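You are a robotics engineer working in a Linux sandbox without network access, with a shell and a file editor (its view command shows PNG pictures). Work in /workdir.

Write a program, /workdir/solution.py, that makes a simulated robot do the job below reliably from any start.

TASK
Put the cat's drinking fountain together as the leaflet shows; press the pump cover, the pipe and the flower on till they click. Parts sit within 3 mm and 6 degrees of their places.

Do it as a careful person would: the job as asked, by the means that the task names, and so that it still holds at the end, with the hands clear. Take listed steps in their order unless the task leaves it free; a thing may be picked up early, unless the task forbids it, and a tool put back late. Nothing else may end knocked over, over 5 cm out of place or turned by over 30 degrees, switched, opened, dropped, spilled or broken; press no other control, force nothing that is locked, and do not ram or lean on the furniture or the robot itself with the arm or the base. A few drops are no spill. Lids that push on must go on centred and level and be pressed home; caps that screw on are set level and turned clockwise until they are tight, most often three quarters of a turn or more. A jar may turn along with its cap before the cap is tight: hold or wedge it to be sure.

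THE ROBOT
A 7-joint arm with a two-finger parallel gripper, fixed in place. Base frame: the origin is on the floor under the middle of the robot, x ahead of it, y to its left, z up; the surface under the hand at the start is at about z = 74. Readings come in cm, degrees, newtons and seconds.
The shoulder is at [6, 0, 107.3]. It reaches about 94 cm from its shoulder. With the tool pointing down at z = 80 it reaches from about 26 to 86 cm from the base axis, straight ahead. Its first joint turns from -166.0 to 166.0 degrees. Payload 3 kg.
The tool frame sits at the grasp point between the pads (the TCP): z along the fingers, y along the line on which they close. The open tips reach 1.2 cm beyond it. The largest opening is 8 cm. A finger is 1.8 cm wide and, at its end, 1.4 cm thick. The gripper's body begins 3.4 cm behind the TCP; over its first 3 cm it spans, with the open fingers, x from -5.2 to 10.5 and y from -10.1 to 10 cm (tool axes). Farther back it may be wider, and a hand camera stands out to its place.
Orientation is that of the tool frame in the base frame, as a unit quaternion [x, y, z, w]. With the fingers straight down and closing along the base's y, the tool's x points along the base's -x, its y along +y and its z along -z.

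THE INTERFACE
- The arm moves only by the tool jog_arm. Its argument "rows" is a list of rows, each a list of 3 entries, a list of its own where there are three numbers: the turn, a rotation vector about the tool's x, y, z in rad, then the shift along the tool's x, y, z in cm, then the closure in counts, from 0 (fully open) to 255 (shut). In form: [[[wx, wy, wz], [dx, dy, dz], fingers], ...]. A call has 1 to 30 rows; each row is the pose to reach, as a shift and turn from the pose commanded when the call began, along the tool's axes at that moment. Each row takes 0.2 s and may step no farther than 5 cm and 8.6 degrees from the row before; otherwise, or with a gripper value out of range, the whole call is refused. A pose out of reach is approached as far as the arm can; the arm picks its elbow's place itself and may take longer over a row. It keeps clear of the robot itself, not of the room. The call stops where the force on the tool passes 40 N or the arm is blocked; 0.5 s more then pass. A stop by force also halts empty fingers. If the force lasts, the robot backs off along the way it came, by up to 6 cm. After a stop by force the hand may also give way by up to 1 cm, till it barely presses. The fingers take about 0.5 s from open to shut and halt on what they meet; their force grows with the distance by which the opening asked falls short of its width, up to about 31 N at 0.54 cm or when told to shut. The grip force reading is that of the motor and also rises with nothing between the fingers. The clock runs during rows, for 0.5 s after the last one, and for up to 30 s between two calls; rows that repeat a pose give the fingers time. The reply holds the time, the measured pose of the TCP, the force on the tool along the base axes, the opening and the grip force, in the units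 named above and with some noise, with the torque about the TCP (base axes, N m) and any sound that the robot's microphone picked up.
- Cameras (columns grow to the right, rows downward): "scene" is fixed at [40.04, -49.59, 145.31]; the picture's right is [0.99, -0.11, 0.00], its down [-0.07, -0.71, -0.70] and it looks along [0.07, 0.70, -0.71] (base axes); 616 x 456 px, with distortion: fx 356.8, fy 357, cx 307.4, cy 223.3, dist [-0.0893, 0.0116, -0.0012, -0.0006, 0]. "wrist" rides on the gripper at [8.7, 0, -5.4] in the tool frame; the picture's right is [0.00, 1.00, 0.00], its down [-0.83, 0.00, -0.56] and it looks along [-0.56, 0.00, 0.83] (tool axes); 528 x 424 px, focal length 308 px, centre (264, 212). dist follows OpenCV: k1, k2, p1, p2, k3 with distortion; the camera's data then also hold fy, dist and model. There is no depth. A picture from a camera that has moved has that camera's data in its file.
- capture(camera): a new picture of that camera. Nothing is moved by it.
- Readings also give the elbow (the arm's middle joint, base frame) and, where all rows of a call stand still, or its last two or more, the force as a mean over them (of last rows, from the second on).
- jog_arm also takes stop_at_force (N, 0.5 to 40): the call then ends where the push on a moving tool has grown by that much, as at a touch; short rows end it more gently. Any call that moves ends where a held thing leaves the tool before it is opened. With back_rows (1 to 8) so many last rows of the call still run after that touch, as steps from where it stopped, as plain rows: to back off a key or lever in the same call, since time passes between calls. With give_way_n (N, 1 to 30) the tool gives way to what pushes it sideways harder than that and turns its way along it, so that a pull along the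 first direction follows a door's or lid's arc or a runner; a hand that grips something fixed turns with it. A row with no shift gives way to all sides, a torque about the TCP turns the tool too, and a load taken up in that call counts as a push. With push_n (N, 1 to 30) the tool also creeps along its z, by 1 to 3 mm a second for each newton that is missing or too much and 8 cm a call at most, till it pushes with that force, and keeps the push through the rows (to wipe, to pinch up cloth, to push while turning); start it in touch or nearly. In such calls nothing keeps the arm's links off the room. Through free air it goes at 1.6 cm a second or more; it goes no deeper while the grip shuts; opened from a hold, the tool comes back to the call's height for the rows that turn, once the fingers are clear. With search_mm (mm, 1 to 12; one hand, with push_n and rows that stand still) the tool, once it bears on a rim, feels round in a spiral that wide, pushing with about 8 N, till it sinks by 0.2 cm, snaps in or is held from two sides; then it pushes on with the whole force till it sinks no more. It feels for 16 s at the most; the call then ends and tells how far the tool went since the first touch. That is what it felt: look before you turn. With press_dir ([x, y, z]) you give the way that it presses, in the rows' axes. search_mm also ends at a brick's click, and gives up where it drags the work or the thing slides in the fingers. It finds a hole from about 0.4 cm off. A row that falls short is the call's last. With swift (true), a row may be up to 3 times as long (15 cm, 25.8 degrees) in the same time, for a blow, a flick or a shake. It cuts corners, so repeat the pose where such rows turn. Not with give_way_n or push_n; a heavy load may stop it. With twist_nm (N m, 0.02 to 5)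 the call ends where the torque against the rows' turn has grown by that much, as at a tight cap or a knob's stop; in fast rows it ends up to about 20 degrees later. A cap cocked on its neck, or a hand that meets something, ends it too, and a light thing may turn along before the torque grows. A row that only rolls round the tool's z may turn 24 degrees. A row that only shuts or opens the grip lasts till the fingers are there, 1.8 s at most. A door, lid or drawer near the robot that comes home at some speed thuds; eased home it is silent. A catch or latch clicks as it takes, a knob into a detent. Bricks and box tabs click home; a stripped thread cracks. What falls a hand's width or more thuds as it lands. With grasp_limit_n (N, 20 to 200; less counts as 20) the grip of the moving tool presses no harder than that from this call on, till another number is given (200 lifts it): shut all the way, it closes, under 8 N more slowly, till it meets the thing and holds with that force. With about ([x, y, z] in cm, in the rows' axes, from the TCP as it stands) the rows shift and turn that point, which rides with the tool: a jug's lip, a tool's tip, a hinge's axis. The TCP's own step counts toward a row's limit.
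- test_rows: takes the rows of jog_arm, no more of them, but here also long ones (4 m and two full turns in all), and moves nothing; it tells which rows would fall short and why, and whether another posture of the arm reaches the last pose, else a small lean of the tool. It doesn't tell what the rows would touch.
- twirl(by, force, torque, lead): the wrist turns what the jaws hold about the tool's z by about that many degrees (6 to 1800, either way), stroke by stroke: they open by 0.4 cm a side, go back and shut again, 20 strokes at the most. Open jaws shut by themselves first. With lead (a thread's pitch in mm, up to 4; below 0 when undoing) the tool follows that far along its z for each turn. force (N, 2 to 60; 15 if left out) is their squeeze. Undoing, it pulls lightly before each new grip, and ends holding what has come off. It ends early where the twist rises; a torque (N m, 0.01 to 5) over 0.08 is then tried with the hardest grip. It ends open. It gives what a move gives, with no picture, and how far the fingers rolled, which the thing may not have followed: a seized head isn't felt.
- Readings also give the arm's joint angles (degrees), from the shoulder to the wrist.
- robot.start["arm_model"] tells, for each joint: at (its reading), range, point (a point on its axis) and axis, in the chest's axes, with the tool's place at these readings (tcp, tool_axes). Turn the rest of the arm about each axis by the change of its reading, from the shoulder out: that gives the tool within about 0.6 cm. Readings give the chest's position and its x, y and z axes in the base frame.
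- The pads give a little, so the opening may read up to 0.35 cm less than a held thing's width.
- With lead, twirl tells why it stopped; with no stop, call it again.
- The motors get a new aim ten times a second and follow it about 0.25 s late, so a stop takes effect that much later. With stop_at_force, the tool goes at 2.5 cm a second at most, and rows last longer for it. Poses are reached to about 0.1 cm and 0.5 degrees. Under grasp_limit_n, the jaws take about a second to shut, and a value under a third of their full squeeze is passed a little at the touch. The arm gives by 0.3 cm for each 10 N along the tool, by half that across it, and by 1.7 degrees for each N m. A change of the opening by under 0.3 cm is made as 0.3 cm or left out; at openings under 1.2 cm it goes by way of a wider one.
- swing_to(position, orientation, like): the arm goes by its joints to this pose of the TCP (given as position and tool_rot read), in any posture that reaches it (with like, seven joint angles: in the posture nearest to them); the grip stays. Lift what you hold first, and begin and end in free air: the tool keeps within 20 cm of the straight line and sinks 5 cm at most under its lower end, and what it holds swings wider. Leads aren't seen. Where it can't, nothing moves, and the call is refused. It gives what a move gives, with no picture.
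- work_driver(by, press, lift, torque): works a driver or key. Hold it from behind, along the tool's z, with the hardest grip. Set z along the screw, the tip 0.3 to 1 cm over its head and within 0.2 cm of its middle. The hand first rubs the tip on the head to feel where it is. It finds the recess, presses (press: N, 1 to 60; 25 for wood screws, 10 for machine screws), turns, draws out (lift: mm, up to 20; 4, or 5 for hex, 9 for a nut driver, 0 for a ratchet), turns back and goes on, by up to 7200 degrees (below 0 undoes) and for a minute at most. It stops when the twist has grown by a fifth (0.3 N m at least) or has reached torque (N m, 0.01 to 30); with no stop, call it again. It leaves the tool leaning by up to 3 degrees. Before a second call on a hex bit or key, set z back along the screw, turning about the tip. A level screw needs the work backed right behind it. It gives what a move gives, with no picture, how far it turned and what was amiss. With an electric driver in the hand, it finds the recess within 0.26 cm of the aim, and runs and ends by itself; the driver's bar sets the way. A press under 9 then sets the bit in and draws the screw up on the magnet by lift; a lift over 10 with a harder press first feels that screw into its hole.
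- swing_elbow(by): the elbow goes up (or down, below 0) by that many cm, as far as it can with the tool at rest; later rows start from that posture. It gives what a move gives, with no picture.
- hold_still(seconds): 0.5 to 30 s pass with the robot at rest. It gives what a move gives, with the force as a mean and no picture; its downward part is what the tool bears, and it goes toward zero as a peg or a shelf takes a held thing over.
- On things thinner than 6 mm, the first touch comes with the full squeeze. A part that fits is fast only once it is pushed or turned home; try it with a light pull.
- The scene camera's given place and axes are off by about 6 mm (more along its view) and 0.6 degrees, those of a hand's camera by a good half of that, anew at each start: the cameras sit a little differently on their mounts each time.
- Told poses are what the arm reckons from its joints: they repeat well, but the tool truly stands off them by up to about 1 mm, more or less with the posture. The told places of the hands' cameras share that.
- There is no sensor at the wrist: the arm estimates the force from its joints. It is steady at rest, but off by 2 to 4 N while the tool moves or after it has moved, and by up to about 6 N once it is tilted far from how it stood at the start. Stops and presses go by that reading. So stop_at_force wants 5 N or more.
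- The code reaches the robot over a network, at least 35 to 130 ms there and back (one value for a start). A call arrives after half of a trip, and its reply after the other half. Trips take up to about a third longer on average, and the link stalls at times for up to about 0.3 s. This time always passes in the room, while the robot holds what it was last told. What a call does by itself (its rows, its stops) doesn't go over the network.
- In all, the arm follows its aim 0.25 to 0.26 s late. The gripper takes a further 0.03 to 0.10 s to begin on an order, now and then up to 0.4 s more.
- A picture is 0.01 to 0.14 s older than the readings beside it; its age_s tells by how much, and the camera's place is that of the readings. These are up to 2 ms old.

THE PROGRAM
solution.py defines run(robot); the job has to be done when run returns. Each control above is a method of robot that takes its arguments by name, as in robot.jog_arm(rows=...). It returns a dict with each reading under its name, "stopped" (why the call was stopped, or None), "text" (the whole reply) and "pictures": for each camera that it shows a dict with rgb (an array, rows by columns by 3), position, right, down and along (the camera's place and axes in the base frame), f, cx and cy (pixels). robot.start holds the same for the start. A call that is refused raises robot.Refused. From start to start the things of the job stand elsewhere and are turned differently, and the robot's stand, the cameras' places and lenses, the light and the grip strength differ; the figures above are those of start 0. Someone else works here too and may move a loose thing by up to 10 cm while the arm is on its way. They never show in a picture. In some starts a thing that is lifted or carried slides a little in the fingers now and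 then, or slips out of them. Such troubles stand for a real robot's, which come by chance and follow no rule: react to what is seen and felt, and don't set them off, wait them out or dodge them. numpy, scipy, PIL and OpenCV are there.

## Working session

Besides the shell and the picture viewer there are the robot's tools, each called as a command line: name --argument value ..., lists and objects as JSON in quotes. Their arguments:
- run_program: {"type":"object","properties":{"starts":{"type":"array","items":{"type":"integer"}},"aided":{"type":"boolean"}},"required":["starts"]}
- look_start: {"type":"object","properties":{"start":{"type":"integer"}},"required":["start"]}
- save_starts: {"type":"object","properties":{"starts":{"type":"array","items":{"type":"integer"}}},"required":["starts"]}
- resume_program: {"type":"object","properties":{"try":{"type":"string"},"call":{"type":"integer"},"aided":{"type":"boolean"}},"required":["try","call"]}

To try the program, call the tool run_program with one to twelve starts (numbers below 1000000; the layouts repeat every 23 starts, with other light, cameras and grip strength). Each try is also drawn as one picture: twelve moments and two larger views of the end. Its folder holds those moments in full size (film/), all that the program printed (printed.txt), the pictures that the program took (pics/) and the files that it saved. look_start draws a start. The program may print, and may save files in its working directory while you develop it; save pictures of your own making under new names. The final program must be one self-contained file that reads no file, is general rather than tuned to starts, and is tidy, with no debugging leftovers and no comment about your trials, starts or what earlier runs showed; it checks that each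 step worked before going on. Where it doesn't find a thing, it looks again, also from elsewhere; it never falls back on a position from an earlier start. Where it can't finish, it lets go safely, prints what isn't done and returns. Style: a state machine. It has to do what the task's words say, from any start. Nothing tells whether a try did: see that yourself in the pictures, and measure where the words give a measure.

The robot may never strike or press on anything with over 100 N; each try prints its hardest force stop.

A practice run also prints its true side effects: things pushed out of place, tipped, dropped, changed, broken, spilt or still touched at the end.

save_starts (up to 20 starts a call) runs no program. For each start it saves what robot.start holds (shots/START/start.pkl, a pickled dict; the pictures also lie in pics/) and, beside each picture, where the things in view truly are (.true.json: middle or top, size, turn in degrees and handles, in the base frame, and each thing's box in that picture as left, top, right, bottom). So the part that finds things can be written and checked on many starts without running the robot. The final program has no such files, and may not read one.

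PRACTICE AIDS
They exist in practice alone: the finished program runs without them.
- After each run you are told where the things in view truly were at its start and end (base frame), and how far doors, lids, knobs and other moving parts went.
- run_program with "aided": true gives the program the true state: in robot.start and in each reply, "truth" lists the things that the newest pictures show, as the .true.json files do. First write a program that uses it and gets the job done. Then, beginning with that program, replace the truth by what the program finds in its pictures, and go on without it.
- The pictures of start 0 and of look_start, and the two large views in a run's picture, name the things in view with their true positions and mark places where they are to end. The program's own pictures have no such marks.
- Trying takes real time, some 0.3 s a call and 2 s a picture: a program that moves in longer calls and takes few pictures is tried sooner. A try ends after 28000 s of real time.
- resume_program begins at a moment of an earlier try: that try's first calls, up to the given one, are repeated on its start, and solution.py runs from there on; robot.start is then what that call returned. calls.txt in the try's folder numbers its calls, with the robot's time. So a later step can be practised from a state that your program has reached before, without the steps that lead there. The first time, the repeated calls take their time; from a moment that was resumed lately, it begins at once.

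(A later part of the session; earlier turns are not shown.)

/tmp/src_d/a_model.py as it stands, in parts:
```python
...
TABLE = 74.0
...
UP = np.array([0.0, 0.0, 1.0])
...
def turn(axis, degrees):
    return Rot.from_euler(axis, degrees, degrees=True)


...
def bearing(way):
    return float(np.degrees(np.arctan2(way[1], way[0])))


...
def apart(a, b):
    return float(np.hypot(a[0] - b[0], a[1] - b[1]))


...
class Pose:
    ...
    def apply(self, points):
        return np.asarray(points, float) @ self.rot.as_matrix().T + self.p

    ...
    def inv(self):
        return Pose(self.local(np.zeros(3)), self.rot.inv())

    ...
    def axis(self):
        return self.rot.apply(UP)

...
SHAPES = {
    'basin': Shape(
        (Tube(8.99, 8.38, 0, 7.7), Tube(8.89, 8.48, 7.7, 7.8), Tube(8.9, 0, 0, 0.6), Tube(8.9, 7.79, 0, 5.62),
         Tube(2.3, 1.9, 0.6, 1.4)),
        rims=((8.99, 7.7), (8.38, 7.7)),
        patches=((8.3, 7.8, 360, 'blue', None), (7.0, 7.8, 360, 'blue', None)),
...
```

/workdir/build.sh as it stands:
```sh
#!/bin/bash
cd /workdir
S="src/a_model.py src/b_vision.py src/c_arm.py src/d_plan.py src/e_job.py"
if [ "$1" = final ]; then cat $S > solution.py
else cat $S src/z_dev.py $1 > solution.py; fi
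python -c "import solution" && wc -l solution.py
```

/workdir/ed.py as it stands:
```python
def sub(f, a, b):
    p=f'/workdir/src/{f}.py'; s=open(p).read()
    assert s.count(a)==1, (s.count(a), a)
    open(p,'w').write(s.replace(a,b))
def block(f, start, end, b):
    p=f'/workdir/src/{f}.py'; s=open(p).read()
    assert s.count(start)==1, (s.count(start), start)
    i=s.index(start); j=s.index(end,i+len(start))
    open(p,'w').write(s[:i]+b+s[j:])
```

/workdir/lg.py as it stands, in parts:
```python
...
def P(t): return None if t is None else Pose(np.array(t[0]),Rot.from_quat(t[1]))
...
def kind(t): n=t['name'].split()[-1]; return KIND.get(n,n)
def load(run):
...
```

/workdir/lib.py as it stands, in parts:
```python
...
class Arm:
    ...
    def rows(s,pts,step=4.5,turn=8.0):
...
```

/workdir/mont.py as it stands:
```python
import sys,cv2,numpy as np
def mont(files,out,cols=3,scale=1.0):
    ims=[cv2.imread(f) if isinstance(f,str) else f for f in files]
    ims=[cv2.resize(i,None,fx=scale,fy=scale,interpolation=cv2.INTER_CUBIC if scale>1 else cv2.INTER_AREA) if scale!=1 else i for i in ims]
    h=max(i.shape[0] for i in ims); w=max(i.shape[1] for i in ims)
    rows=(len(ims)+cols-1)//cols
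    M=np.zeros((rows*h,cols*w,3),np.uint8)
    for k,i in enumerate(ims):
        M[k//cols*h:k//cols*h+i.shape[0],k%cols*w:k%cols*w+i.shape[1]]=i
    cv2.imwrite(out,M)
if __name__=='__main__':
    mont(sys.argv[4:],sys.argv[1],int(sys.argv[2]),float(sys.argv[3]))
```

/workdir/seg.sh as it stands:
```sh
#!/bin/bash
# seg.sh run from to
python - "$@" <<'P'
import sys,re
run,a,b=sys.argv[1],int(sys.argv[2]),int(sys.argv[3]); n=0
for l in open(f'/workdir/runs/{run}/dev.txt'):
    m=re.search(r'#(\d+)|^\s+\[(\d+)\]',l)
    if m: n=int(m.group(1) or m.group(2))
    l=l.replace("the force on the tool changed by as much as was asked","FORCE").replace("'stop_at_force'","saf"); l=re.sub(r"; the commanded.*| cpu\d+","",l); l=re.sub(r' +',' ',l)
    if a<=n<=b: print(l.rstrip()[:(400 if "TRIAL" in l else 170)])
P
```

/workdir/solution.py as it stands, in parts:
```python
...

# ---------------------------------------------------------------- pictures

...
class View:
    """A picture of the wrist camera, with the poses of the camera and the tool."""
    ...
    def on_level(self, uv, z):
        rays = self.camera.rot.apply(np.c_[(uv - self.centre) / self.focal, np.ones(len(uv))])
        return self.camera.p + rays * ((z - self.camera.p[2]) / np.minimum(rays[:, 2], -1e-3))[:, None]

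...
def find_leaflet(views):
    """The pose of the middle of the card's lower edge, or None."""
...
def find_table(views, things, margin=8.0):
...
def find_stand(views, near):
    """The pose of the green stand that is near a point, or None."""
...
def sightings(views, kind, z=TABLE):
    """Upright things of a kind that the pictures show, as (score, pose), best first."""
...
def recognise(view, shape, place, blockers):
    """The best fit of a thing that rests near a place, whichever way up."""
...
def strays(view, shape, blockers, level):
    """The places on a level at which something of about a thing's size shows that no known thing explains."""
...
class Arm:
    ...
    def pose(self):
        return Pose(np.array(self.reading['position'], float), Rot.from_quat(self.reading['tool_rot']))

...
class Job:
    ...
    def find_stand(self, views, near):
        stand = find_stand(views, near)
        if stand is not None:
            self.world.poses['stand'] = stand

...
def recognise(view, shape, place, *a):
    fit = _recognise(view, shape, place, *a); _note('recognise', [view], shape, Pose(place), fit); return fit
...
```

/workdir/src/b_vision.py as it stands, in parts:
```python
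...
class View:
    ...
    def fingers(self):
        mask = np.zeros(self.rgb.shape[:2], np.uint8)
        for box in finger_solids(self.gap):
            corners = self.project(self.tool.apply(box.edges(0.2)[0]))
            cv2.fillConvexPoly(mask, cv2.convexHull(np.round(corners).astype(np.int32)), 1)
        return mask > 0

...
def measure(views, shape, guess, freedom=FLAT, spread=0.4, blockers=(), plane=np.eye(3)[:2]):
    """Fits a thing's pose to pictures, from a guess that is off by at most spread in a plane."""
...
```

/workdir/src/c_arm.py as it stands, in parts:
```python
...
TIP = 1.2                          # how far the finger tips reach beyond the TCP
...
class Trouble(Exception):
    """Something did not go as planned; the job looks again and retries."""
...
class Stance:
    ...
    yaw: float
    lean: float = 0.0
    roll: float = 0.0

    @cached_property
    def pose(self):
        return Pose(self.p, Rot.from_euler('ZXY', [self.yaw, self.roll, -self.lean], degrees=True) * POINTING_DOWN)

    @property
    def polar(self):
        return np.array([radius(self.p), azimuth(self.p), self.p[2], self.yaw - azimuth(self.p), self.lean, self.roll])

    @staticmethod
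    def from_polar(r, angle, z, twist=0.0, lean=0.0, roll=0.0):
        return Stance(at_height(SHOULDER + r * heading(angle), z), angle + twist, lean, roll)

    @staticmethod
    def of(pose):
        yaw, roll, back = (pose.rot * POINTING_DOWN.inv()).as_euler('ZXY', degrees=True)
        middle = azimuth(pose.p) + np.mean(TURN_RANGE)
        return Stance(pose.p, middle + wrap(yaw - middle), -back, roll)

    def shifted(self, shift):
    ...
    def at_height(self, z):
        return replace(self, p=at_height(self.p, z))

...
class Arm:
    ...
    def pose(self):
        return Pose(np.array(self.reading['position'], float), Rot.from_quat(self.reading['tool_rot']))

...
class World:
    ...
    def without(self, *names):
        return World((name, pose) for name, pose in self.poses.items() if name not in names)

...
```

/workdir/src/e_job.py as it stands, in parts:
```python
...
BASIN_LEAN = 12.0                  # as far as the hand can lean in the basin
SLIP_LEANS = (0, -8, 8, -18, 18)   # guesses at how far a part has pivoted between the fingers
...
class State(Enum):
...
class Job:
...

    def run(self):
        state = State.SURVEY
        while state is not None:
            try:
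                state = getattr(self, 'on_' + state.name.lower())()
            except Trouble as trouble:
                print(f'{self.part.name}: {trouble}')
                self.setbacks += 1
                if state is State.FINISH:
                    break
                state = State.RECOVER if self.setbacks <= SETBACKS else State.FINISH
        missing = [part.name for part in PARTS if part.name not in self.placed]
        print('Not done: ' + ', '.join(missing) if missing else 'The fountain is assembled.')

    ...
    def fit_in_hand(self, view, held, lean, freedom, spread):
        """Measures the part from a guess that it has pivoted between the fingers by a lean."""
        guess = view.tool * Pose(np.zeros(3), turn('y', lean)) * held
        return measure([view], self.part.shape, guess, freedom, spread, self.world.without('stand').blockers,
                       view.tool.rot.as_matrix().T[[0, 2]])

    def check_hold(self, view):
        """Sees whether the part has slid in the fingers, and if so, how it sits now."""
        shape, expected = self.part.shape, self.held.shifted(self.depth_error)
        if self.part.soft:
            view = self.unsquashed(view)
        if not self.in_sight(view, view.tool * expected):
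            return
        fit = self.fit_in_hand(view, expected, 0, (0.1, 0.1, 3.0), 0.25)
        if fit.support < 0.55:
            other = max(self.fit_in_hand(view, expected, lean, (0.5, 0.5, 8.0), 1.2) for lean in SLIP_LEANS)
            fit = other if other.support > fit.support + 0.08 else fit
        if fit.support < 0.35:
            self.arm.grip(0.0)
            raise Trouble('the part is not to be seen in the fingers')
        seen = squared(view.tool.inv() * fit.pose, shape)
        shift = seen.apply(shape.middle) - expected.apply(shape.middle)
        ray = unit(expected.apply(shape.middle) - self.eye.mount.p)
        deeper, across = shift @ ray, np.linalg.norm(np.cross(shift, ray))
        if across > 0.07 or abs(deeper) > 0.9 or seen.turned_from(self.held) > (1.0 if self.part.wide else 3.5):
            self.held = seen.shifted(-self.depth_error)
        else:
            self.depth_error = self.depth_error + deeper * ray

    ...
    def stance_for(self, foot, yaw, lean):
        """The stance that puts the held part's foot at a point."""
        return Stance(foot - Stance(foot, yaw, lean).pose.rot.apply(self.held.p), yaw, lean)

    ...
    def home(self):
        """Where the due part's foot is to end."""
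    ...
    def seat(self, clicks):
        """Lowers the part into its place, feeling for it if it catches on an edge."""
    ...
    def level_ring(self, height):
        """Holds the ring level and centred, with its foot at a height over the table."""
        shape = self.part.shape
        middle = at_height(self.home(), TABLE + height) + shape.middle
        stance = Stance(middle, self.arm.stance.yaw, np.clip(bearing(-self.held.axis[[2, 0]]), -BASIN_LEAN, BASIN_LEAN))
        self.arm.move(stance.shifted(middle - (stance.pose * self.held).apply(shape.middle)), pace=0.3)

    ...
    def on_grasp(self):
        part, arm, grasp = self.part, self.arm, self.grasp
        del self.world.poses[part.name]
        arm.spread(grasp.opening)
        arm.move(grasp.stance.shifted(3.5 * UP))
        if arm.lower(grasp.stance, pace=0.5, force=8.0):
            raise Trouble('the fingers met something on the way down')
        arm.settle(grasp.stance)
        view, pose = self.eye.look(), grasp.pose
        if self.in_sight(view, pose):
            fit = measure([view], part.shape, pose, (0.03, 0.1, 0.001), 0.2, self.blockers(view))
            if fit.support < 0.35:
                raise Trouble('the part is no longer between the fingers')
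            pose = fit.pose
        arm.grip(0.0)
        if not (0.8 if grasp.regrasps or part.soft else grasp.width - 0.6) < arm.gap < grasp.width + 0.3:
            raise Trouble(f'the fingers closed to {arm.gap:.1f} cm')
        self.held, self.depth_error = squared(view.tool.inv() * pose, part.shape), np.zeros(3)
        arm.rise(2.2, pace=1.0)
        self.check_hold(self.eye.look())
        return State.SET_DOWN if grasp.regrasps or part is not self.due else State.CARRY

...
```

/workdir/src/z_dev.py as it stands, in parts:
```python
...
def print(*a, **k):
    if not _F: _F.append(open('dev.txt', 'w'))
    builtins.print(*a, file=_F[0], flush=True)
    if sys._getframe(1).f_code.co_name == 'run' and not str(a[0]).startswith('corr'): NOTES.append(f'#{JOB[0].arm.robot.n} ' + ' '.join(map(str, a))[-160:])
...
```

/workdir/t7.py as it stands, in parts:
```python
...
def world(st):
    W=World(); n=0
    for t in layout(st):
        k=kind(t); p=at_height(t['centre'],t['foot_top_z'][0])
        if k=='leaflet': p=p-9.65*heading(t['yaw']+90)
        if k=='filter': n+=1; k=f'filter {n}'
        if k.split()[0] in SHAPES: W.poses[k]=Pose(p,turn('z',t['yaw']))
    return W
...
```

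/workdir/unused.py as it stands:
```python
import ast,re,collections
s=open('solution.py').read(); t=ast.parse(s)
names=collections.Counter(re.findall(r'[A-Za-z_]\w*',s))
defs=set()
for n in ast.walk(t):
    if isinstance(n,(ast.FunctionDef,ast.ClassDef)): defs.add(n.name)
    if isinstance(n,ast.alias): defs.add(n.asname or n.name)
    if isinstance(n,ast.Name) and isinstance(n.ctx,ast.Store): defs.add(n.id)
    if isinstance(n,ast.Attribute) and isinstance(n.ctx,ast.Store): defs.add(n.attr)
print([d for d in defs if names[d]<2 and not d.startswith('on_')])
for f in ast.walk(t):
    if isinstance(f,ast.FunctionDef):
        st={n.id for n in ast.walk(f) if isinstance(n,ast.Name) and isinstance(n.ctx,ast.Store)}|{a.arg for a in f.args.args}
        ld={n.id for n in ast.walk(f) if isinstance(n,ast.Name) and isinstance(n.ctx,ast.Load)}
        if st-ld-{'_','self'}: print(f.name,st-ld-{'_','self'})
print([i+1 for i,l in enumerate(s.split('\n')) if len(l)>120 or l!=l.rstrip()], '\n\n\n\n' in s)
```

```bash
cd /workdir && for s in 69 70; do echo == $s; cat runs/046_start$s/printed.txt | head; wc -l runs/046_start$s/dev.txt; ls -l --time-style=full-iso runs/046_start$s | cut -c24-; ls runs/046_start$s/pics | tail -2; tail -14 runs/046_start$s/dev.txt | cut -c1-260; done; ls -l --time-style=full-iso runs/046_start71 runs/046_start80 | cut -c24-
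```

```text
== 69
181 runs/046_start69/dev.txt

t  16738 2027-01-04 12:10:34.273151944 +0000 dev.txt
t   4096 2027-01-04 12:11:09.062543589 +0000 pics
t      0 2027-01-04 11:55:42.854509737 +0000 printed.txt
t 105009 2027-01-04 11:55:42.508024837 +0000 solution.py
350_wrist.json
350_wrist.png
on_next filter 2 #283 t447 cpu20
on_approach dish #283 t447 cpu20
  [285] on_find dish sup 1.00 d [ 0.  0. -0.] tilt 0.0 tool [ 0.05  0.06 12.79] err [ 0.03 -0.07 -0.  ] ttilt 0
on_grasp dish #285 t450 cpu20 grasp [57.28 32.09 76.9  -0.    0.    0.  ] n0
    #287 t454 {'stop_at_force': 8.0} [54.52, 30.46, 76.91] F[0.5, -1.7, 1.1] gap 4.61 0.1 []
  [291] on_grasp dish sup 1.00 d [-0.01  0.02  0.  ] tilt 0.0 tool [-0.04  0.13  2.93] err [ 0.01 -0.05  0.  ] ttilt 0
  [294] fit_in_hand dish sup 0.94 d [ 0.01 -0.02  0.01] tilt 0.0 tool [-0.04 -0.02  2.91] err [-0.09 -0.01  0.04] ttilt 0
on_carry dish #294 t461 cpu20
  [298] fit_in_hand dish sup 1.00 d [ 0.01 -0.02  0.01] tilt 0.3 tool [-0.04 -0.02  2.91] err [-0.07 -0.04  0.02] ttilt 0
on_insert dish #298 t468 cpu20
    #300 t471 {'stop_at_force': 8.0} [54.64, 9.19, 89.12] F[0.7, -1.4, -1.4] gap 2.84 34.1 []
  [301] fit_in_hand dish sup 1.00 d [ 0.01 -0.02  0.01] tilt 0.3 tool [-0.04 -0.02  2.91] err [-0.04 -0.04 -0.  ] ttilt 0
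    #305 t481 {'stop_at_force': 6.0} [54.59, 9.17, 84.13] F[-0.1, -1.7, 1.8] gap 2.84 33.9 []
on_check dish #307 t485 cpu21
== 70
162 runs/046_start70/dev.txt

t  14399 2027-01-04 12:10:23.890541938 +0000 dev.txt
t   4096 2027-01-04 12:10:45.162542716 +0000 pics
t      0 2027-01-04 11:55:25.583919556 +0000 printed.txt
t 105009 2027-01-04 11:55:25.262946925 +0000 solution.py
347_wrist.json
347_wrist.png
  [283] recognise pipe sup 0.86 d [-2.43 -1.71  0.8 ] tilt 90.0 tool [-3.98 -1.33 20.78] err [-0.02 -0.08  0.1 ] ttilt 90
  [285] on_find pipe sup 0.89 d [0.01 0.01 0.  ] tilt 90.0 tool [ 0.38  1.81 11.33] err [-0.01 -0.07  0.1 ] ttilt 90
on_approach pipe #285 t488 cpu32
    #287 t497 {'by': 30} [26.62, 68.6, 85.64] F[-0.4, -0.2, 2.2] gap 7.98 0.1 ['out of reach, approached as far as the arm can: row 1']
  [288] on_find pipe sup 0.90 d [ 0.04  0.08 -0.  ] tilt 90.0 tool [-2.44 -0.04 11.79] err [0.03 0.01 0.1 ] ttilt 90
on_grasp pipe #288 t497 cpu34 grasp [ 71.74  73.29  75.59 142.54  14.     0.  ] n1
    #290 t502 {'stop_at_force': 8.0} [26.63, 68.73, 75.56] F[-1.4, -0.4, 4.9] gap 2.8 0.1 []
  [291] on_grasp pipe sup 0.62 d [ 0.   -0.01 -0.03] tilt 90.0 tool [-4.93  0.06  2.1 ] err [ 0.04 -0.    0.07] ttilt 90
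  [294] fit_in_hand pipe sup 0.70 d [-0.11 -0.09 -0.04] tilt 90.0 tool [-5.05  0.01  2.18] err [-0.06 -0.1  -0.01] ttilt 90
on_set_down pipe #294 t505 cpu34
    #299 t518 {'by': 30} [14.0, 62.02, 82.29] F[-1.9, -0.7, 0.7] gap 1.4 42.8 ['out of reach, approached as far as the arm can: row 1']
  [300] fit_in_hand pipe sup 0.97 d [-0.04 -0.    0.13] tilt 0.2 tool [-4.94  0.01  2.11] err [-0.06  0.05  0.05] ttilt 0
    #302 t524 {'stop_at_force': 6.0} [13.98, 62.02, 79.39] F[0.0, -0.3, 5.1] gap 1.4 42.9 []
on_approach pipe #304 t527 cpu34


t     7081 1970-01-01 00:00:00.000000000 +0000 calls.txt
t    21255 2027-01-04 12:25:44.570575588 +0000 dev.txt
t     4096 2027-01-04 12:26:17.822576804 +0000 film
t  1593504 1970-01-01 00:00:00.000000000 +0000 film.png
t 24078457 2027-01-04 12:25:45.310575616 +0000 log.pkl
t    12288 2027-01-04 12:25:41.106575462 +0000 pics
t      113 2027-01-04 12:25:45.310575616 +0000 printed.txt
t   105009 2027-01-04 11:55:43.900844944 +0000 solution.py



t     6951 1970-01-01 00:00:00.000000000 +0000 calls.txt
t    18981 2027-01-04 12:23:25.946570522 +0000 dev.txt
t     4096 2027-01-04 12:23:52.242571483 +0000 film
t  1620551 1970-01-01 00:00:00.000000000 +0000 film.png
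t 21327446 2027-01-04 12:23:26.650570548 +0000 log.pkl
t    12288 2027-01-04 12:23:22.314570389 +0000 pics
t       32 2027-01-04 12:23:26.654570548 +0000 printed.txt
t   105009 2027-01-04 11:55:25.229852117 +0000 solution.py
```

```bash
cd /workdir && cat > t32.py <<'E'
from lg import *
import glob,os
from multiprocessing import Pool
def one(run):
    L,V=load(run); out=[]
    for e in L:
        if e[0]=='fit' and e[1]=='fit_in_hand' and e[2]!='ring' and e[6]<0.75 and e[3] in V:
            v=V[e[3]]; sh=SHAPES[e[2]]; guess=P(e[4]); exp=v.tool.inv()*guess
            T=[t for t in v.truth if kind(t)==e[2]]
            if not T: continue
            t=min(T,key=lambda t:apart(t['centre'],guess.p))
            f=lambda lean,fr,sp: measure([v],sh,v.tool*Pose(np.zeros(3),turn('y',lean))*exp,fr,sp,v.world.without('stand').blockers,v.tool.rot.as_matrix().T[[0,2]])
            a=f(0,(0.1,0.1,3.0),0.25)
            s=f'{run} {e[3]} {e[2]} {a.support:.2f} {a.pose.apply(sh.middle)-t["centre"]}'
            flag=np.linalg.norm(a.pose.apply(sh.middle)-t["centre"])>0.3
            for sp in (1.2,2.0):
                b=max(f(l,(0.5,0.5,8.0),sp) for l in SLIP_LEANS)
                take=b.support>a.support+0.08; flag|=take
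                s+=f' | {b.support:.2f} {b.pose.apply(sh.middle)-t["centre"]} {"TAKE" if take else ""}'
            out.append((flag,s))
    return out
runs=[os.path.basename(os.path.dirname(p)) for p in sorted(glob.glob('runs/04[3-6]*/log.pkl'))]
with Pool(4) as p: R=[x for r in p.map(one,runs) for x in r]
print(len(R))
for f,s in R:
    if f: print(s)
E
nproc; timeout 550 python t32.py
```

```text
2
126
043_start31 40 pump 0.58 [0.01 0.01 0.02] | 0.77 [-0.04 -0.07  0.09] TAKE | 0.77 [-0.04 -0.06  0.09] TAKE
043_start31 45 pump 0.65 [ 0.03 -0.01 -0.01] | 0.76 [-0.03 -0.13  0.08] TAKE | 0.75 [-0.03 -0.13  0.08] TAKE
043_start34 266 filter 0.61 [0.01 0.04 0.17] | 0.79 [ 0.12 -0.09  0.06] TAKE | 0.79 [ 0.11 -0.09  0.06] TAKE
043_start34 269 filter 0.62 [-0.06  0.1   0.14] | 0.78 [ 0.06 -0.05  0.02] TAKE | 0.78 [ 0.05 -0.05  0.03] TAKE
045_start47 79 pump 0.54 [ 0.01  0.23 -0.19] | 0.71 [ 0.11  0.08 -0.01] TAKE | 0.75 [ 0.11  0.08 -0.  ] TAKE
045_start49 59 pump 0.68 [-0.04  0.12  0.05] | 0.84 [-0.03  0.09  0.01] TAKE | 0.85 [-0.03  0.09  0.01] TAKE
045_start49 150 impeller 0.36 [-0.41 -0.06 -0.07] | 0.38 [-0.42  0.5   1.55]  | 0.38 [-0.42  0.47  1.5 ] 
045_start49 171 impeller 0.36 [0.22 0.06 0.4 ] | 0.59 [0.21 0.06 0.21] TAKE | 0.54 [0.2  0.07 0.23] TAKE
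045_start51 171 cover 0.31 [ 0.35  0.42 -0.16] | 0.30 [ 0.34  0.38 -0.17]  | 0.33 [-0.87  1.42  1.47] 
045_start51 180 cover 0.26 [-0.07  0.6  -0.13] | 0.28 [-0.09  0.44 -0.06]  | 0.27 [-2.27 -0.29  1.01] 
045_start55 103 impeller 0.38 [ 0.25 -0.15 -0.17] | 0.48 [ 0.93 -0.1  -0.65] TAKE | 0.49 [ 1.08 -0.05 -0.71] TAKE
045_start55 110 impeller 0.51 [ 0.51 -0.13 -1.19] | 0.50 [ 0.51 -0.13 -1.51]  | 0.52 [ 0.51 -0.13 -1.52] 
045_start55 134 impeller 0.61 [ 0.01  0.   -0.01] | 0.72 [-0.11 -0.01  0.1 ] TAKE | 0.72 [-0.11 -0.01  0.1 ] TAKE
045_start55 148 impeller 0.69 [-0.14 -0.02 -0.1 ] | 0.77 [0.14 0.04 0.05] TAKE | 0.77 [0.13 0.04 0.05] 
045_start55 153 impeller 0.74 [-0.02 -0.01 -0.25] | 0.83 [ 0.11 -0.24 -0.71] TAKE | 0.85 [ 0.09 -0.21 -0.25] TAKE
046_start72 111 impeller 0.53 [ 0.15 -0.36 -0.01] | 0.56 [ 0.16 -0.38 -0.21]  | 0.55 [ 0.5  -0.16 -0.09] 
046_start72 115 impeller 0.46 [ 0.34  0.28 -0.21] | 0.57 [ 0.35  0.33 -0.54] TAKE | 0.61 [ 0.25  0.38 -1.92] TAKE
046_start72 193 impeller 0.67 [-0.03 -0.05  0.01] | 0.76 [-0.03 -0.03 -0.02] TAKE | 0.76 [-0.03 -0.03 -0.02] TAKE
046_start72 345 pipe 0.62 [-0.01  0.05  1.78] | 0.94 [-0.04  0.03  0.07] TAKE | 0.93 [-0.03  0.03  0.05] TAKE
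046_start72 350 pipe 0.56 [-0.17  0.17  1.56] | 0.89 [-0.05  0.09  0.03] TAKE | 0.89 [-0.06  0.09  0.03] TAKE
046_start72 359 pipe 0.59 [-0.18 -0.03  1.2 ] | 0.92 [-0.07 -0.    0.04] TAKE | 0.93 [-0.06  0.    0.03] TAKE
046_start72 368 pipe 0.57 [-0.08  0.06  0.81] | 0.92 [-0.02  0.05 -0.03] TAKE | 0.92 [-0.01  0.05 -0.04] TAKE
046_start77 37 pump 0.48 [-0.05 -0.15  1.41] | 0.59 [-0.03 -0.13 -0.02] TAKE | 0.62 [ 0.04 -0.01 -0.16] TAKE
046_start78 259 filter 0.62 [-0.05  0.1   0.07] | 0.72 [ 0.08  0.04 -0.02] TAKE | 0.72 [ 0.08  0.04 -0.02] TAKE
```

View /workdir/runs/046_start70/pics/347_wrist.png

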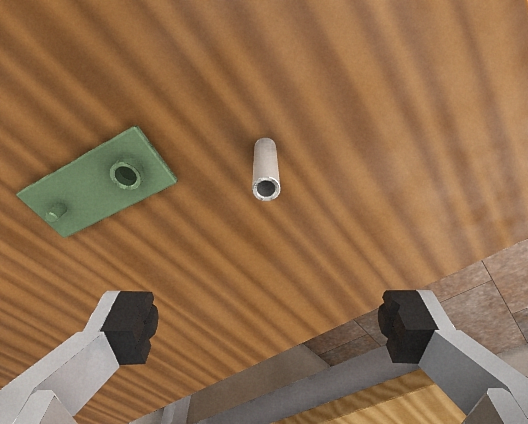

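```bash
cd /workdir && python - <<'E'
from ed import *
sub('e_job',"""        if fit.support < 0.55:
            other = max(self.fit_in_hand(view, expected, lean, (0.5, 0.5, 8.0), 1.2) for lean in SLIP_LEANS)
            fit = other if other.support > fit.support + 0.08 else fit
""","""        if fit.support < 0.7:
            other = max(self.fit_in_hand(view, expected, lean, (0.5, 0.5, 8.0), 1.2) for lean in SLIP_LEANS)
            fit = other if other.support > fit.support + (0.08 if fit.support < 0.55 else 0.2) else fit
""")
E
./seg.sh 046_start77 30 62 | head -30; grep -n "def aim" -A10 src/e_job.py
```

```text
 [31] on_find pump sup 0.79 d [ 0.06 -0.17 -0. ] tilt 0.0 tool [ 5.86 -0.16 11.15] err [ 0.01 -0.02 -0.03] ttilt 0
on_grasp pump #31 t64 grasp [86.39 43.46 76.55 15.14 28. 0. ] n1
 #33 t68 {saf: 8.0} [68.69, 59.41, 76.56] F[0.0, -1.6, 0.2] gap 4.8 0.1 []
 [34] on_grasp pump sup 0.69 d [-0. 0.01 -0.03] tilt 0.0 tool [ 1.04 -0.01 2.38] err [ 0.01 -0.01 -0.06] ttilt 0
 [37] fit_in_hand pump sup 0.48 d [-0.01 -0.06 -0.02] tilt 1.5 tool [ 1.1 -0.02 2.37] err [-0.05 -0.15 1.41] ttilt 0
on_set_down pump #37 t71
 [42] fit_in_hand pump sup 0.64 d [ 0.01 0. -0. ] tilt 0.3 tool [ 1.79 -0. 3.62] err [-0.04 -0.12 0.04] ttilt 1
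 #44 t89 {saf: 6.0} [42.01, 58.03, 78.09] F[0.5, -1.3, 4.5] gap 3.39 30.6 []
on_approach pump #46 t92
 [48] on_find pump sup 0.78 d [0.04 0.1 0. ] tilt 0.0 tool [-0.15 -0.07 13.53] err [-0.02 -0.09 -0.02] ttilt 0
on_grasp pump #48 t94 grasp [68.62 58.18 77.5 -0.01 0. 0. ] n0
 #50 t99 {saf: 8.0} [42.17, 58.35, 77.47] F[1.1, -0.2, 2.4] gap 5.19 0.0 []
 [54] on_grasp pump sup 0.81 d [-0.01 -0.03 -0.01] tilt 0.0 tool [ 0.06 -0.04 3.49] err [-0.03 -0.12 -0.03] ttilt 0
 [57] fit_in_hand pump sup 0.80 d [ 0.01 0.02 -0.03] tilt 0.3 tool [ 0.03 -0. 3.51] err [-0.04 -0.02 -0.02] ttilt 0
on_carry pump #57 t106
 #59 t109 {} [41.37, 50.4, 82.2] F[0.4, 1.3, -0.5] gap 0.0 23.6 ['stopped in row 7: the held thing left the tool
pump: the part left the fingers
on_recover pump #59 t109
on_approach pump #60 t110
on_search pump #60 t110
 [62] recognise pump sup 0.39 d [-0.79 0.63 1.78] tilt 90.0 tool [ 7.05 19.89 21.75] err [-27.38 -9.71 -0.02] ttilt 90
 [62] recognise pump sup 0.83 d [-1. -1.88 1.78] tilt 90.0 tool [-13.63 1.9 18.11] err [-0.08 0.03 -0.02] ttilt 90
407:    def aim(self, height):
408-        """The stance that holds the part level with its foot over its home, at a height over the table."""
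409-        nominal = self.part.tips + TIP
410-        lean = bearing(-self.held.axis[[2, 0]])
411-        grip = self.held.apply(nominal * UP)
412-        if abs(lean) > 8 or abs(grip[0]) > 0.7 or not -0.35 < grip[2] < 0.5:
413-            raise Trouble('the part has slid in the fingers')
414-        return self.stance_for(at_height(self.home(), TABLE + height), self.seat_yaw, lean * (abs(lean) > 1.5))
415-
416-    def seat(self, clicks):
417-        """Lowers the part into its place, feeling for it if it catches on an edge."""
```

```bash
cd /workdir && python - <<'E'
from ed import *
block('e_job',"    def aim(self, height):","    def seat(self, clicks):",'''    def sits_true(self):
        """Whether the part can be fitted as it now sits in the fingers."""
        grip = self.held.apply((self.part.tips + TIP) * UP)
        return abs(self.level_lean) <= 8 and abs(grip[0]) <= 0.7 and -0.35 < grip[2] < 0.5

    def aim(self, height):
        """The stance that holds the part level with its foot over its home, at a height over the table."""
        if not self.sits_true():
            raise Trouble('the part has slid in the fingers')
        lean = self.level_lean if abs(self.level_lean) > 1.5 else 0.0
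        return self.stance_for(at_height(self.home(), TABLE + height), self.seat_yaw, lean)

''')
sub('e_job','''    def run(self):
        state = State.SURVEY''','''    @property
    def level_lean(self):
        """The lean of the hand at which the held part stands upright."""
        return bearing(-self.held.axis[[2, 0]])

    def run(self):
        state = State.SURVEY''')
sub('e_job',"np.clip(bearing(-self.held.axis[[2, 0]]), -BASIN_LEAN","np.clip(self.level_lean, -BASIN_LEAN")
sub('e_job',"return State.SET_DOWN if grasp.regrasps or part is not self.due else State.CARRY","return State.CARRY if part is self.due and not grasp.regrasps and self.sits_true() else State.SET_DOWN")
E
./build.sh
```

```text
2160 solution.py
```

run_program --starts '[92,93,95,100]' --aided true

```text
start 92: the program ran to its end; ended at 575 s after 354 calls; force stops 0; side effects: none; picture: runs/047_start92/film.png
truly, at the start (base frame, cm): fountain basin middle [54.6, 9.1, 77.9], turned -100.0 degrees; fountain pump middle [61.4, 59.8, 75.6], turned -137.0 degrees; pump impeller middle [72.3, 34.3, 75.6], turned 36.0 degrees; foam ring middle [37.7, 50.2, 75.1], turned -175.0 degrees; filter tray middle [58.4, -12.9, 75.0], turned 91.0 degrees; carbon filter middle [66.4, -28.5, 74.7], turned 6.0 degrees; carbon filter middle [79.3, -9.3, 74.7], turned 95.0 degrees; drinking dish middle [54.5, 30.5, 75.4], turned 84.0 degrees; pump cover middle [71.6, 8.1, 75.5], turned 102.0 degrees; riser pipe middle [71.0, 44.4, 77.7], turned -87.0 degrees; flower spout middle [45.5, -25.8, 75.2], turned 103.0 degrees
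truly, at the end (base frame, cm): fountain basin middle [54.6, 9.1, 77.9], turned -100.0 degrees; drinking dish middle [54.6, 9.1, 82.6], turned 61.0 degrees; flower spout middle [54.5, 9.2, 85.5], turned 146.0 degrees; leaflet middle [91.1, 21.1, 87.3], turned -79.0 degrees; drying stand middle [67.5, 44.3, 75.1], turned -177.0 degrees
#162 ring: the part is not in its place | #354 The fountain is assembled.

start 93: the program ran to its end; ended at 571 s after 362 calls; force stops 0; side effects: none; picture: runs/047_start93/film.png
truly, at the start (base frame, cm): fountain basin middle [52.0, 29.8, 77.9], turned -58.0 degrees; fountain pump middle [48.2, 76.8, 75.6], turned 114.0 degrees; pump impeller middle [53.9, 64.4, 75.6], turned 107.0 degrees; foam ring middle [21.8, 45.1, 75.1], turned 39.0 degrees; filter tray middle [62.5, 10.4, 75.0], turned 119.0 degrees; carbon filter middle [72.1, -4.6, 74.7], turned -158.0 degrees; carbon filter middle [77.9, 13.2, 74.7], turned 44.0 degrees; drinking dish middle [42.5, 48.8, 75.4], turned -56.0 degrees; pump cover middle [72.2, 24.8, 75.5], turned -1.0 degrees; riser pipe middle [31.6, 64.3, 77.7], turned -71.0 degrees; flower spout middle [50.7, -0.3, 75.2], turned -46.0 degrees; drying stand middle [28.3, 63.2, 75.1], turned -161.0 degrees
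truly, at the end (base frame, cm): fountain basin middle [52.1, 29.8, 77.9], turned -58.0 degrees; drinking dish middle [52.1, 29.8, 82.6], turned -76.0 degrees; flower spout middle [52.1, 29.8, 85.5], turned -13.0 degrees; leaflet middle [85.3, 40.4, 87.3], turned -63.0 degrees
#362 The fountain is assembled.

start 95: the program ran to its end; ended at 568 s after 349 calls; force stops 0; side effects: none; picture: runs/047_start95/film.png
truly, at the start (base frame, cm): fountain basin middle [54.6, -25.1, 77.9], turned -102.0 degrees; fountain pump middle [45.5, 15.6, 75.6], turned 117.0 degrees; pump impeller middle [81.8, -0.5, 75.6], turned -18.0 degrees; foam ring middle [81.1, 8.2, 75.1], turned -37.0 degrees; filter tray middle [49.4, -44.4, 75.0], turned -8.0 degrees; carbon filter middle [34.3, -48.7, 74.7], turned 110.0 degrees; carbon filter middle [73.4, -53.0, 74.7], turned -140.0 degrees; drinking dish middle [45.0, 0.6, 75.4], turned -91.0 degrees; pump cover middle [31.4, -31.2, 75.5], turned 89.0 degrees; riser pipe middle [71.5, 5.9, 77.7], turned -95.0 degrees; flower spout middle [55.8, -60.7, 75.2], turned -134.0 degrees
truly, at the end (base frame, cm): fountain basin middle [54.6, -25.1, 77.9], turned -102.0 degrees; drinking dish middle [54.6, -25.3, 82.6], turned -118.0 degrees; flower spout middle [54.6, -25.2, 85.5], turned -110.0 degrees; leaflet middle [82.0, -26.7, 87.3], turned -109.0 degrees; drying stand middle [68.0, 6.2, 75.1], turned 175.0 degrees
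#349 The fountain is assembled.

start 100: the program ran to its end; ended at 591 s after 351 calls; force stops 0; side effects: none; picture: runs/047_start100/film.png
truly, at the start (base frame, cm): fountain basin middle [57.1, 14.1, 77.9], turned -84.0 degrees; fountain pump middle [68.8, 59.6, 75.6], turned 60.0 degrees; pump impeller middle [66.6, 48.5, 75.6], turned -128.0 degrees; foam ring middle [50.7, 61.3, 75.1], turned -53.0 degrees; filter tray middle [52.5, -7.5, 75.0], turned 12.0 degrees; carbon filter middle [67.0, -10.9, 74.7], turned -82.0 degrees; carbon filter middle [77.9, -8.8, 74.7], turned 58.0 degrees; drinking dish middle [52.9, 35.5, 75.4], turned -77.0 degrees; pump cover middle [76.3, -25.9, 75.5], turned 91.0 degrees; riser pipe middle [58.7, 52.9, 77.7], turned -76.0 degrees; flower spout middle [55.7, -22.3, 75.2], turned -82.0 degrees; leaflet middle [78.5, 23.2, 87.3], turned -79.0 degrees; drying stand middle [55.3, 52.0, 75.1], turned -166.0 degrees
truly, at the end (base frame, cm): fountain basin middle [57.1, 14.1, 77.9], turned -84.0 degrees; drinking dish middle [57.1, 14.2, 82.6], turned -98.0 degrees; flower spout middle [57.1, 14.2, 85.5], turned -42.0 degrees; leaflet middle [78.5, 23.2, 87.3], turned -79.0 degrees
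#167 ring: the part is not in its place | #351 The fountain is assembled.
```

```bash
cd /workdir && cat > t33.py <<'E'
from lg import *
import glob,os,collections
R=collections.defaultdict(list)
for p in sorted(glob.glob('runs/04[67]*/log.pkl')):
    L=pickle.load(open(p,'rb')); last={}
    for e in L:
        if e[0]=='view':
            T=e[2]['truth']
            for t in T:
                if kind(t)=='basin': b=t
                if kind(t)=='tray': ty=t
            for t in T:
                k=kind(t)
                if k in('basin','leaflet','stand') or 'b' not in globals(): continue
                d=np.subtract(t['centre'],b['centre'])
                if np.hypot(*d[:2])<6:
                    if k=='filter':
                        d=np.subtract(t['centre'],ty['centre']); key=k+str(int(d[0]+0.37*d[1]>0)); off=abs(np.hypot(*d[:2])-4.6)
                    else: key=k; off=np.hypot(*d[:2])
                    last[key]=(k,off,t['centre'][2],t['tilt'])
    for k,*r in last.values(): R[k].append(r)
for k,r in R.items():
    r=np.array(r); print(k,len(r),'off max %.2f mean %.2f'%(r[:,0].max(),r[:,0].mean()),'z',r[:,1].min(),r[:,1].max(),'tilt',r[:,2].max())
E
python t33.py; grep -c "heard: snap" runs/04[67]*/dev.txt
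```

```text
pump 14 off max 0.14 mean 0.08 z 76.2 76.2 tilt 0.0
impeller 14 off max 0.14 mean 0.06 z 77.2 77.2 tilt 0.0
cover 14 off max 0.14 mean 0.08 z 79.0 79.0 tilt 0.0
ring 14 off max 0.14 mean 0.08 z 76.5 76.5 tilt 0.0
pipe 14 off max 0.14 mean 0.08 z 82.4 82.4 tilt 0.0
tray 14 off max 0.20 mean 0.08 z 80.6 80.6 tilt 0.0
filter 28 off max 0.12 mean 0.05 z 80.7 80.9 tilt 1.0
dish 14 off max 0.20 mean 0.09 z 82.6 82.6 tilt 0.0
flower 14 off max 0.14 mean 0.08 z 85.5 85.5 tilt 0.0
runs/046_start69/dev.txt:2
runs/046_start70/dev.txt:1
runs/046_start71/dev.txt:3
runs/046_start72/dev.txt:3
runs/046_start73/dev.txt:3
runs/046_start74/dev.txt:3
runs/046_start75/dev.txt:3
runs/046_start76/dev.txt:3
runs/046_start77/dev.txt:3
runs/046_start78/dev.txt:3
runs/046_start79/dev.txt:3
runs/046_start80/dev.txt:3
runs/047_start100/dev.txt:3
runs/047_start92/dev.txt:3
runs/047_start93/dev.txt:3
runs/047_start95/dev.txt:3
```

```bash
cd /workdir && cat > t34.py <<'E'
from lg import *
import glob,os,re
for p in sorted(glob.glob('runs/04[3567]*/log.pkl')):
    L=pickle.load(open(p,'rb')); zs=None
    for e in L:
        if e[0]=='view' and e[2]['state']=='on_check' and e[2]['step']=='filter 2':
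            zs=[(t['centre'][2],t['tilt']) for t in e[2]['truth'] if kind(t)=='filter']
    txt=open(p.replace('log.pkl','dev.txt')).read()
    out=[]
    for m in re.finditer(r'on_insert filter.*?(?=\non_)',txt,re.S):
        out.append(' '.join(f"{a}:{z}/{f}" for a,z,f in re.findall(r"\{'\w+': ([\d.]+).*?\} \[\S+ \S+ ([\d.]+)\] F\[\S+ \S+ (\S+?)\]",m.group(0))[1:]))
    print(p[5:16],zs,' | '.join(out))
E
python t34.py
```

```text
043_start28 [(80.8, 0), (80.7, 0)] 6.0:82.14/0.6 | 6.0:82.28/2.4 9.0:82.07/7.2
043_start30 [(80.8, 0), (80.7, 0)] 6.0:82.36/1.9 9.0:82.07/7.7 | 6.0:82.45/2.2 9.0:82.11/7.3
043_start31 [(80.7, 0), (80.7, 0)] 6.0:82.05/-0.9 | 6.0:82.03/-0.4
043_start32 [(80.8, 0), (80.7, 0)] 6.0:82.4/0.7 9.0:82.16/6.3 | 6.0:82.04/0.7
043_start33 [(80.7, 0), (80.8, 0)] 6.0:82.1/1.4 | 6.0:82.09/0.8
043_start34 [(80.8, 0), (80.7, 0)] 6.0:81.97/5.5 | 6.0:82.11/3.0
045_start47 [(80.8, 0), (80.8, 1)] 6.0:82.08/5.8 | 6.0:82.13/1.8
045_start49 [(80.7, 0), (80.8, 0)] 6.0:82.08/2.2 | 6.0:82.32/2.0 9.0:82.08/7.0
045_start51 None 
045_start55 [(80.7, 180), (80.7, 0)] 6.0:82.07/0.2 | 6.0:82.05/1.8
046_start71 [(80.8, 1), (80.8, 1)] 6.0:82.36/0.8 9.0:82.09/1.8 | 6.0:82.12/1.4
046_start72 [(80.7, 0), (80.8, 0)] 6.0:82.36/2.5 9.0:82.05/7.9 | 6.0:82.04/2.0
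046_start73 [(80.8, 0), (80.7, 0)] 6.0:82.08/6.3 | 6.0:82.06/3.9
046_start74 [(80.8, 1), (80.7, 0)] 6.0:82.06/5.4 | 6.0:82.07/2.3
046_start75 [(80.7, 0), (80.7, 0)] 6.0:82.07/1.5 | 6.0:82.05/0.9
046_start76 [(80.8, 0), (80.8, 0)] 6.0:82.19/-1.5 | 6.0:82.09/-0.7
046_start77 [(80.7, 0), (80.7, 0)] 6.0:82.09/6.0 | 6.0:82.04/2.7
046_start78 [(80.8, 0), (80.7, 0)] 6.0:82.15/1.5 | 6.0:82.07/0.1
046_start79 [(80.7, 0), (80.8, 0)] 6.0:82.33/0.8 9.0:82.09/7.0 | 6.0:81.96/5.8
046_start80 [(80.8, 0), (80.7, 0)] 6.0:82.29/-3.3 9.0:82.15/3.0 | 6.0:82.02/0.6
047_start10 [(80.7, 0), (80.7, 0)] 6.0:82.03/3.5 | 6.0:82.04/1.3
047_start92 [(80.8, 0), (80.7, 0)] 6.0:82.04/2.7 | 6.0:82.29/2.9
047_start93 [(80.8, 0), (80.9, 0)] 6.0:82.14/1.1 | 6.0:82.17/0.1
047_start95 [(80.7, 0), (80.8, 0)] 6.0:82.07/0.2 | 6.0:82.36/-0.2 9.0:82.13/5.7
```

```bash
cd /workdir && ./build.sh final && python unused.py && cat > t35.py <<'E'
import pickle,glob,time,numpy as np
import solution as S
from lg import load
L,V=load('047_start92')
v0=V[sorted(V)[3]]
rng=np.random.default_rng(0)
for name,rgb in (('black',np.zeros_like(v0.rgb)),('wood',np.zeros_like(v0.rgb)+np.uint8([160,110,60])),('noise',rng.integers(0,255,v0.rgb.shape).astype(np.uint8))):
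    P=lambda p:S.Pose(p.p,p.rot)
    v=S.View(rgb,P(v0.camera),v0.focal,v0.centre,P(v0.tool),8.0,v0.white,v0.table_hue)
    c=v.on_level(np.array([[264.,150]]),74)[0]
    tests={'stand':lambda:S.find_stand([v],c),'leaflet':lambda:S.find_leaflet([v]),'table':lambda:S.find_table([v],[c,c+5])}
    for k in ('pump','ring','dish','flower','pipe','tray'):
        tests['s'+k]=lambda k=k:S.sightings([v],k); tests['r'+k]=lambda k=k:S.recognise(v,S.SHAPES[k],c,[]); tests['y'+k]=lambda k=k:S.strays(v,S.SHAPES[k],[],74)
        tests['f'+k]=lambda k=k:S.recognise(v,S.SHAPES[k],c+[-150,90,0],[])
    for t,f in tests.items():
        try: f()
        except Exception as e: print(name,t,repr(e)[:150])
print('vision done')
class Fake:
    class Refused(Exception): pass
    def __init__(s,rgb):
        s.start=pickle.load(open(sorted(glob.glob('shots/*/start.pkl'))[0],'rb')); s.r=dict(s.start); s.rgb=rgb
        w=s.start['pictures']['wrist']; s.m=s.pose().inv()*S.Pose(np.array(w['position'],float),S.Rot.from_matrix(np.array([w['right'],w['down'],w['along']]).T))
    def pose(s): return S.Pose(np.array(s.r['position'],float),S.Rot.from_quat(s.r['tool_rot']))
    def jog_arm(s,rows,**k):
        p=s.pose()*S.Pose(np.array(rows[-1][1],float),S.Rot.from_rotvec(rows[-1][0])); s.r.update(position=p.p,tool_rot=p.rot.as_quat(),stopped=None,text=''); return s.r
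    def swing_elbow(s,by): raise s.Refused('no')
    def capture(s,camera):
        c=s.pose()*s.m; R=c.rot.as_matrix()
        return {**s.r,'pictures':{'wrist':{**s.start['pictures']['wrist'],'rgb':s.rgb,'position':c.p,'right':R[:,0],'down':R[:,1],'along':R[:,2]}}}
rgb=np.zeros_like(v0.rgb)+np.uint8([160,110,60]); rgb[v0.fingers]=200
S.SETBACKS=1; t=time.time(); S.run(Fake(rgb)); print(time.time()-t)
E
timeout 500 python t35.py; grep -n -i -E "truth|debug|trial|pickle|open\(|todo|start [0-9]" solution.py
```

```text
2069 solution.py
['__mul__']
[] False
vision done
pump: not found: basin, pump, impeller, cover, ring, pipe, tray, filter 1, filter 2, dish, flower
pump: not found: basin, pump, impeller, cover, ring, pipe, tray, filter 1, filter 2, dish, flower
Not done: pump, impeller, cover, ring, pipe, tray, filter 1, filter 2, dish, flower
23.92925262451172
numpy/_core/fromnumeric.py:3860: RuntimeWarning: Mean of empty slice.
  return _methods._mean(a, axis=axis, dtype=dtype,
numpy/_core/_methods.py:136: RuntimeWarning: invalid value encountered in divide
  ret = um.true_divide(
```

run_program --starts '[12,13,14,15]'

```text
start 12: the program ran to its end; ended at 518 s after 294 calls; force stops 0; side effects: none; picture: runs/048_start12/film.png
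truly, at the start (base frame, cm): fountain basin middle [50.0, 45.1, 77.9], turned -44.0 degrees; fountain pump middle [49.8, 64.0, 75.6], turned -50.0 degrees; pump impeller middle [14.5, 79.8, 75.6], turned 151.0 degrees; foam ring middle [10.1, 67.2, 75.1], turned 62.0 degrees; filter tray middle [64.7, 30.9, 75.0], turned 26.0 degrees; carbon filter middle [69.6, 12.9, 74.7], turned 16.0 degrees; carbon filter middle [86.4, 36.9, 74.7], turned 15.0 degrees; drinking dish middle [30.3, 55.6, 75.4], turned -38.0 degrees; pump cover middle [37.2, 35.9, 75.5], turned 104.0 degrees; riser pipe middle [22.9, 77.1, 77.7], turned -30.0 degrees; flower spout middle [44.5, 23.9, 75.2], turned 80.0 degrees
truly, at the end (base frame, cm): fountain basin middle [50.0, 45.2, 77.9], turned -44.0 degrees; filter tray middle [50.0, 45.2, 80.6], turned 64.0 degrees; carbon filter middle [52.0, 49.4, 80.8], turned 69.0 degrees; carbon filter middle [86.4, 36.9, 74.7], turned 15.0 degrees; drinking dish middle [30.3, 55.6, 75.4], turned -38.0 degrees; riser pipe middle [50.0, 45.2, 82.4], turned -61.0 degrees; flower spout middle [44.5, 23.9, 75.2], turned 80.0 degrees; hairball paste pot middle [111.5, 47.6, 76.8], turned -57.0 degrees; leaflet middle [64.8, 71.4, 87.3], turned -48.0 degrees
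filter 2: there is no clear way
filter 2: there is no clear way
filter 2: there is no clear way
filter 2: there is no clear way
filter 2: there is no clear way
filter 2: there is no clear way
filter 2: there is no clear way
filter 2: there is no clear way
filter 2: there is no clear way
Not done: filter 2, dish, flower

start 13: the program ran to its end; ended at 537 s after 343 calls; force stops 0; side effects: none; picture: runs/048_start13/film.png
truly, at the start (base frame, cm): fountain basin middle [46.4, -13.8, 77.9], turned -160.0 degrees; fountain pump middle [50.4, 24.3, 75.6], turned 29.0 degrees; pump impeller middle [71.2, 37.0, 75.6], turned 164.0 degrees; foam ring middle [44.0, 8.9, 75.1], turned -119.0 degrees; filter tray middle [54.3, -37.3, 75.0], turned -97.0 degrees; carbon filter middle [50.3, -54.3, 74.7], turned -2.0 degrees; carbon filter middle [68.3, -42.7, 74.7], turned -9.0 degrees; drinking dish middle [61.1, 8.2, 75.4], turned -89.0 degrees; pump cover middle [67.9, -22.5, 75.5], turned 155.0 degrees; riser pipe middle [84.3, 20.6, 77.7], turned -80.0 degrees; flower spout middle [57.3, -55.9, 75.2], turned 109.0 degrees
truly, at the end (base frame, cm): fountain basin middle [46.4, -13.8, 77.9], turned -160.0 degrees; drinking dish middle [46.4, -13.9, 82.6], turned -116.0 degrees; flower spout middle [46.4, -13.8, 85.5], turned 138.0 degrees; leaflet middle [90.7, -18.3, 87.3], turned -106.0 degrees
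The fountain is assembled.

start 14: the program ran to its end; ended at 552 s after 363 calls; force stops 0; side effects: none; picture: runs/048_start14/film.png
truly, at the start (base frame, cm): fountain basin middle [59.3, -8.5, 77.9], turned -86.0 degrees; fountain pump middle [49.4, 30.4, 75.6], turned -95.0 degrees; pump impeller middle [76.7, 14.5, 75.6], turned 132.0 degrees; foam ring middle [65.1, 39.9, 75.1], turned -123.0 degrees; filter tray middle [44.7, -41.5, 75.0], turned 82.0 degrees; carbon filter middle [64.7, -38.1, 74.7], turned -123.0 degrees; carbon filter middle [68.5, -50.8, 74.7], turned -5.0 degrees; drinking dish middle [55.5, 14.5, 75.4], turned -91.0 degrees; pump cover middle [43.4, -4.2, 75.5], turned 66.0 degrees; riser pipe middle [78.6, 29.8, 77.7], turned -54.0 degrees; flower spout middle [64.6, -27.2, 75.2], turned 130.0 degrees
truly, at the end (base frame, cm): fountain basin middle [59.3, -8.7, 77.9], turned -87.0 degrees; drinking dish middle [59.2, -8.6, 82.6], turned -113.0 degrees; flower spout middle [59.3, -8.7, 85.5], turned 155.0 degrees; leaflet middle [84.3, -13.3, 87.3], turned -86.0 degrees
pump: the part is no longer between the fingers
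filter 2: the part left the fingers
The fountain is assembled.

start 15: the program ran to its end; ended at 657 s after 343 calls; force stops 0; side effects: none; picture: runs/048_start15/film.png
truly, at the start (base frame, cm): fountain basin middle [64.3, 37.3, 77.9], turned -44.0 degrees; fountain pump middle [56.8, 73.2, 75.6], turned -129.0 degrees; pump impeller middle [35.6, 30.5, 75.6], turned 151.0 degrees; foam ring middle [41.3, 79.7, 75.1], turned -120.0 degrees; filter tray middle [76.2, 18.0, 75.0], turned 21.0 degrees; carbon filter middle [92.5, -4.8, 74.7], turned 134.0 degrees; carbon filter middle [81.9, 0.0, 74.7], turned 105.0 degrees; drinking dish middle [26.4, 43.0, 75.4], turned -48.0 degrees; pump cover middle [49.1, 22.4, 75.5], turned -83.0 degrees; riser pipe middle [49.2, 67.0, 77.7], turned -45.0 degrees; flower spout middle [55.8, 11.7, 75.2], turned 114.0 degrees
truly, at the end (base frame, cm): fountain basin middle [64.3, 37.3, 77.9], turned -44.0 degrees; fountain pump middle [64.4, 37.3, 76.2], turned -156.0 degrees; foam ring middle [50.7, 83.1, 75.1], turned -110.0 degrees; filter tray middle [76.2, 18.0, 75.0], turned 21.0 degrees; carbon filter middle [92.5, -4.8, 74.7], turned 134.0 degrees; carbon filter middle [81.9, 0.0, 74.7], turned 105.0 degrees; drinking dish middle [26.4, 43.0, 75.4], turned -48.0 degrees; pump cover middle [64.4, 37.3, 79.0], turned -77.0 degrees; riser pipe middle [49.2, 67.0, 77.7], turned -45.0 degrees; flower spout middle [55.8, 11.7, 75.2], turned 114.0 degrees
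ring: the part is no longer between the fingers
ring: the part is nowhere to be seen
ring: the part is nowhere to be seen
ring: the part is nowhere to be seen
Not done: ring, pipe, tray, filter 1, filter 2, dish, flower
```

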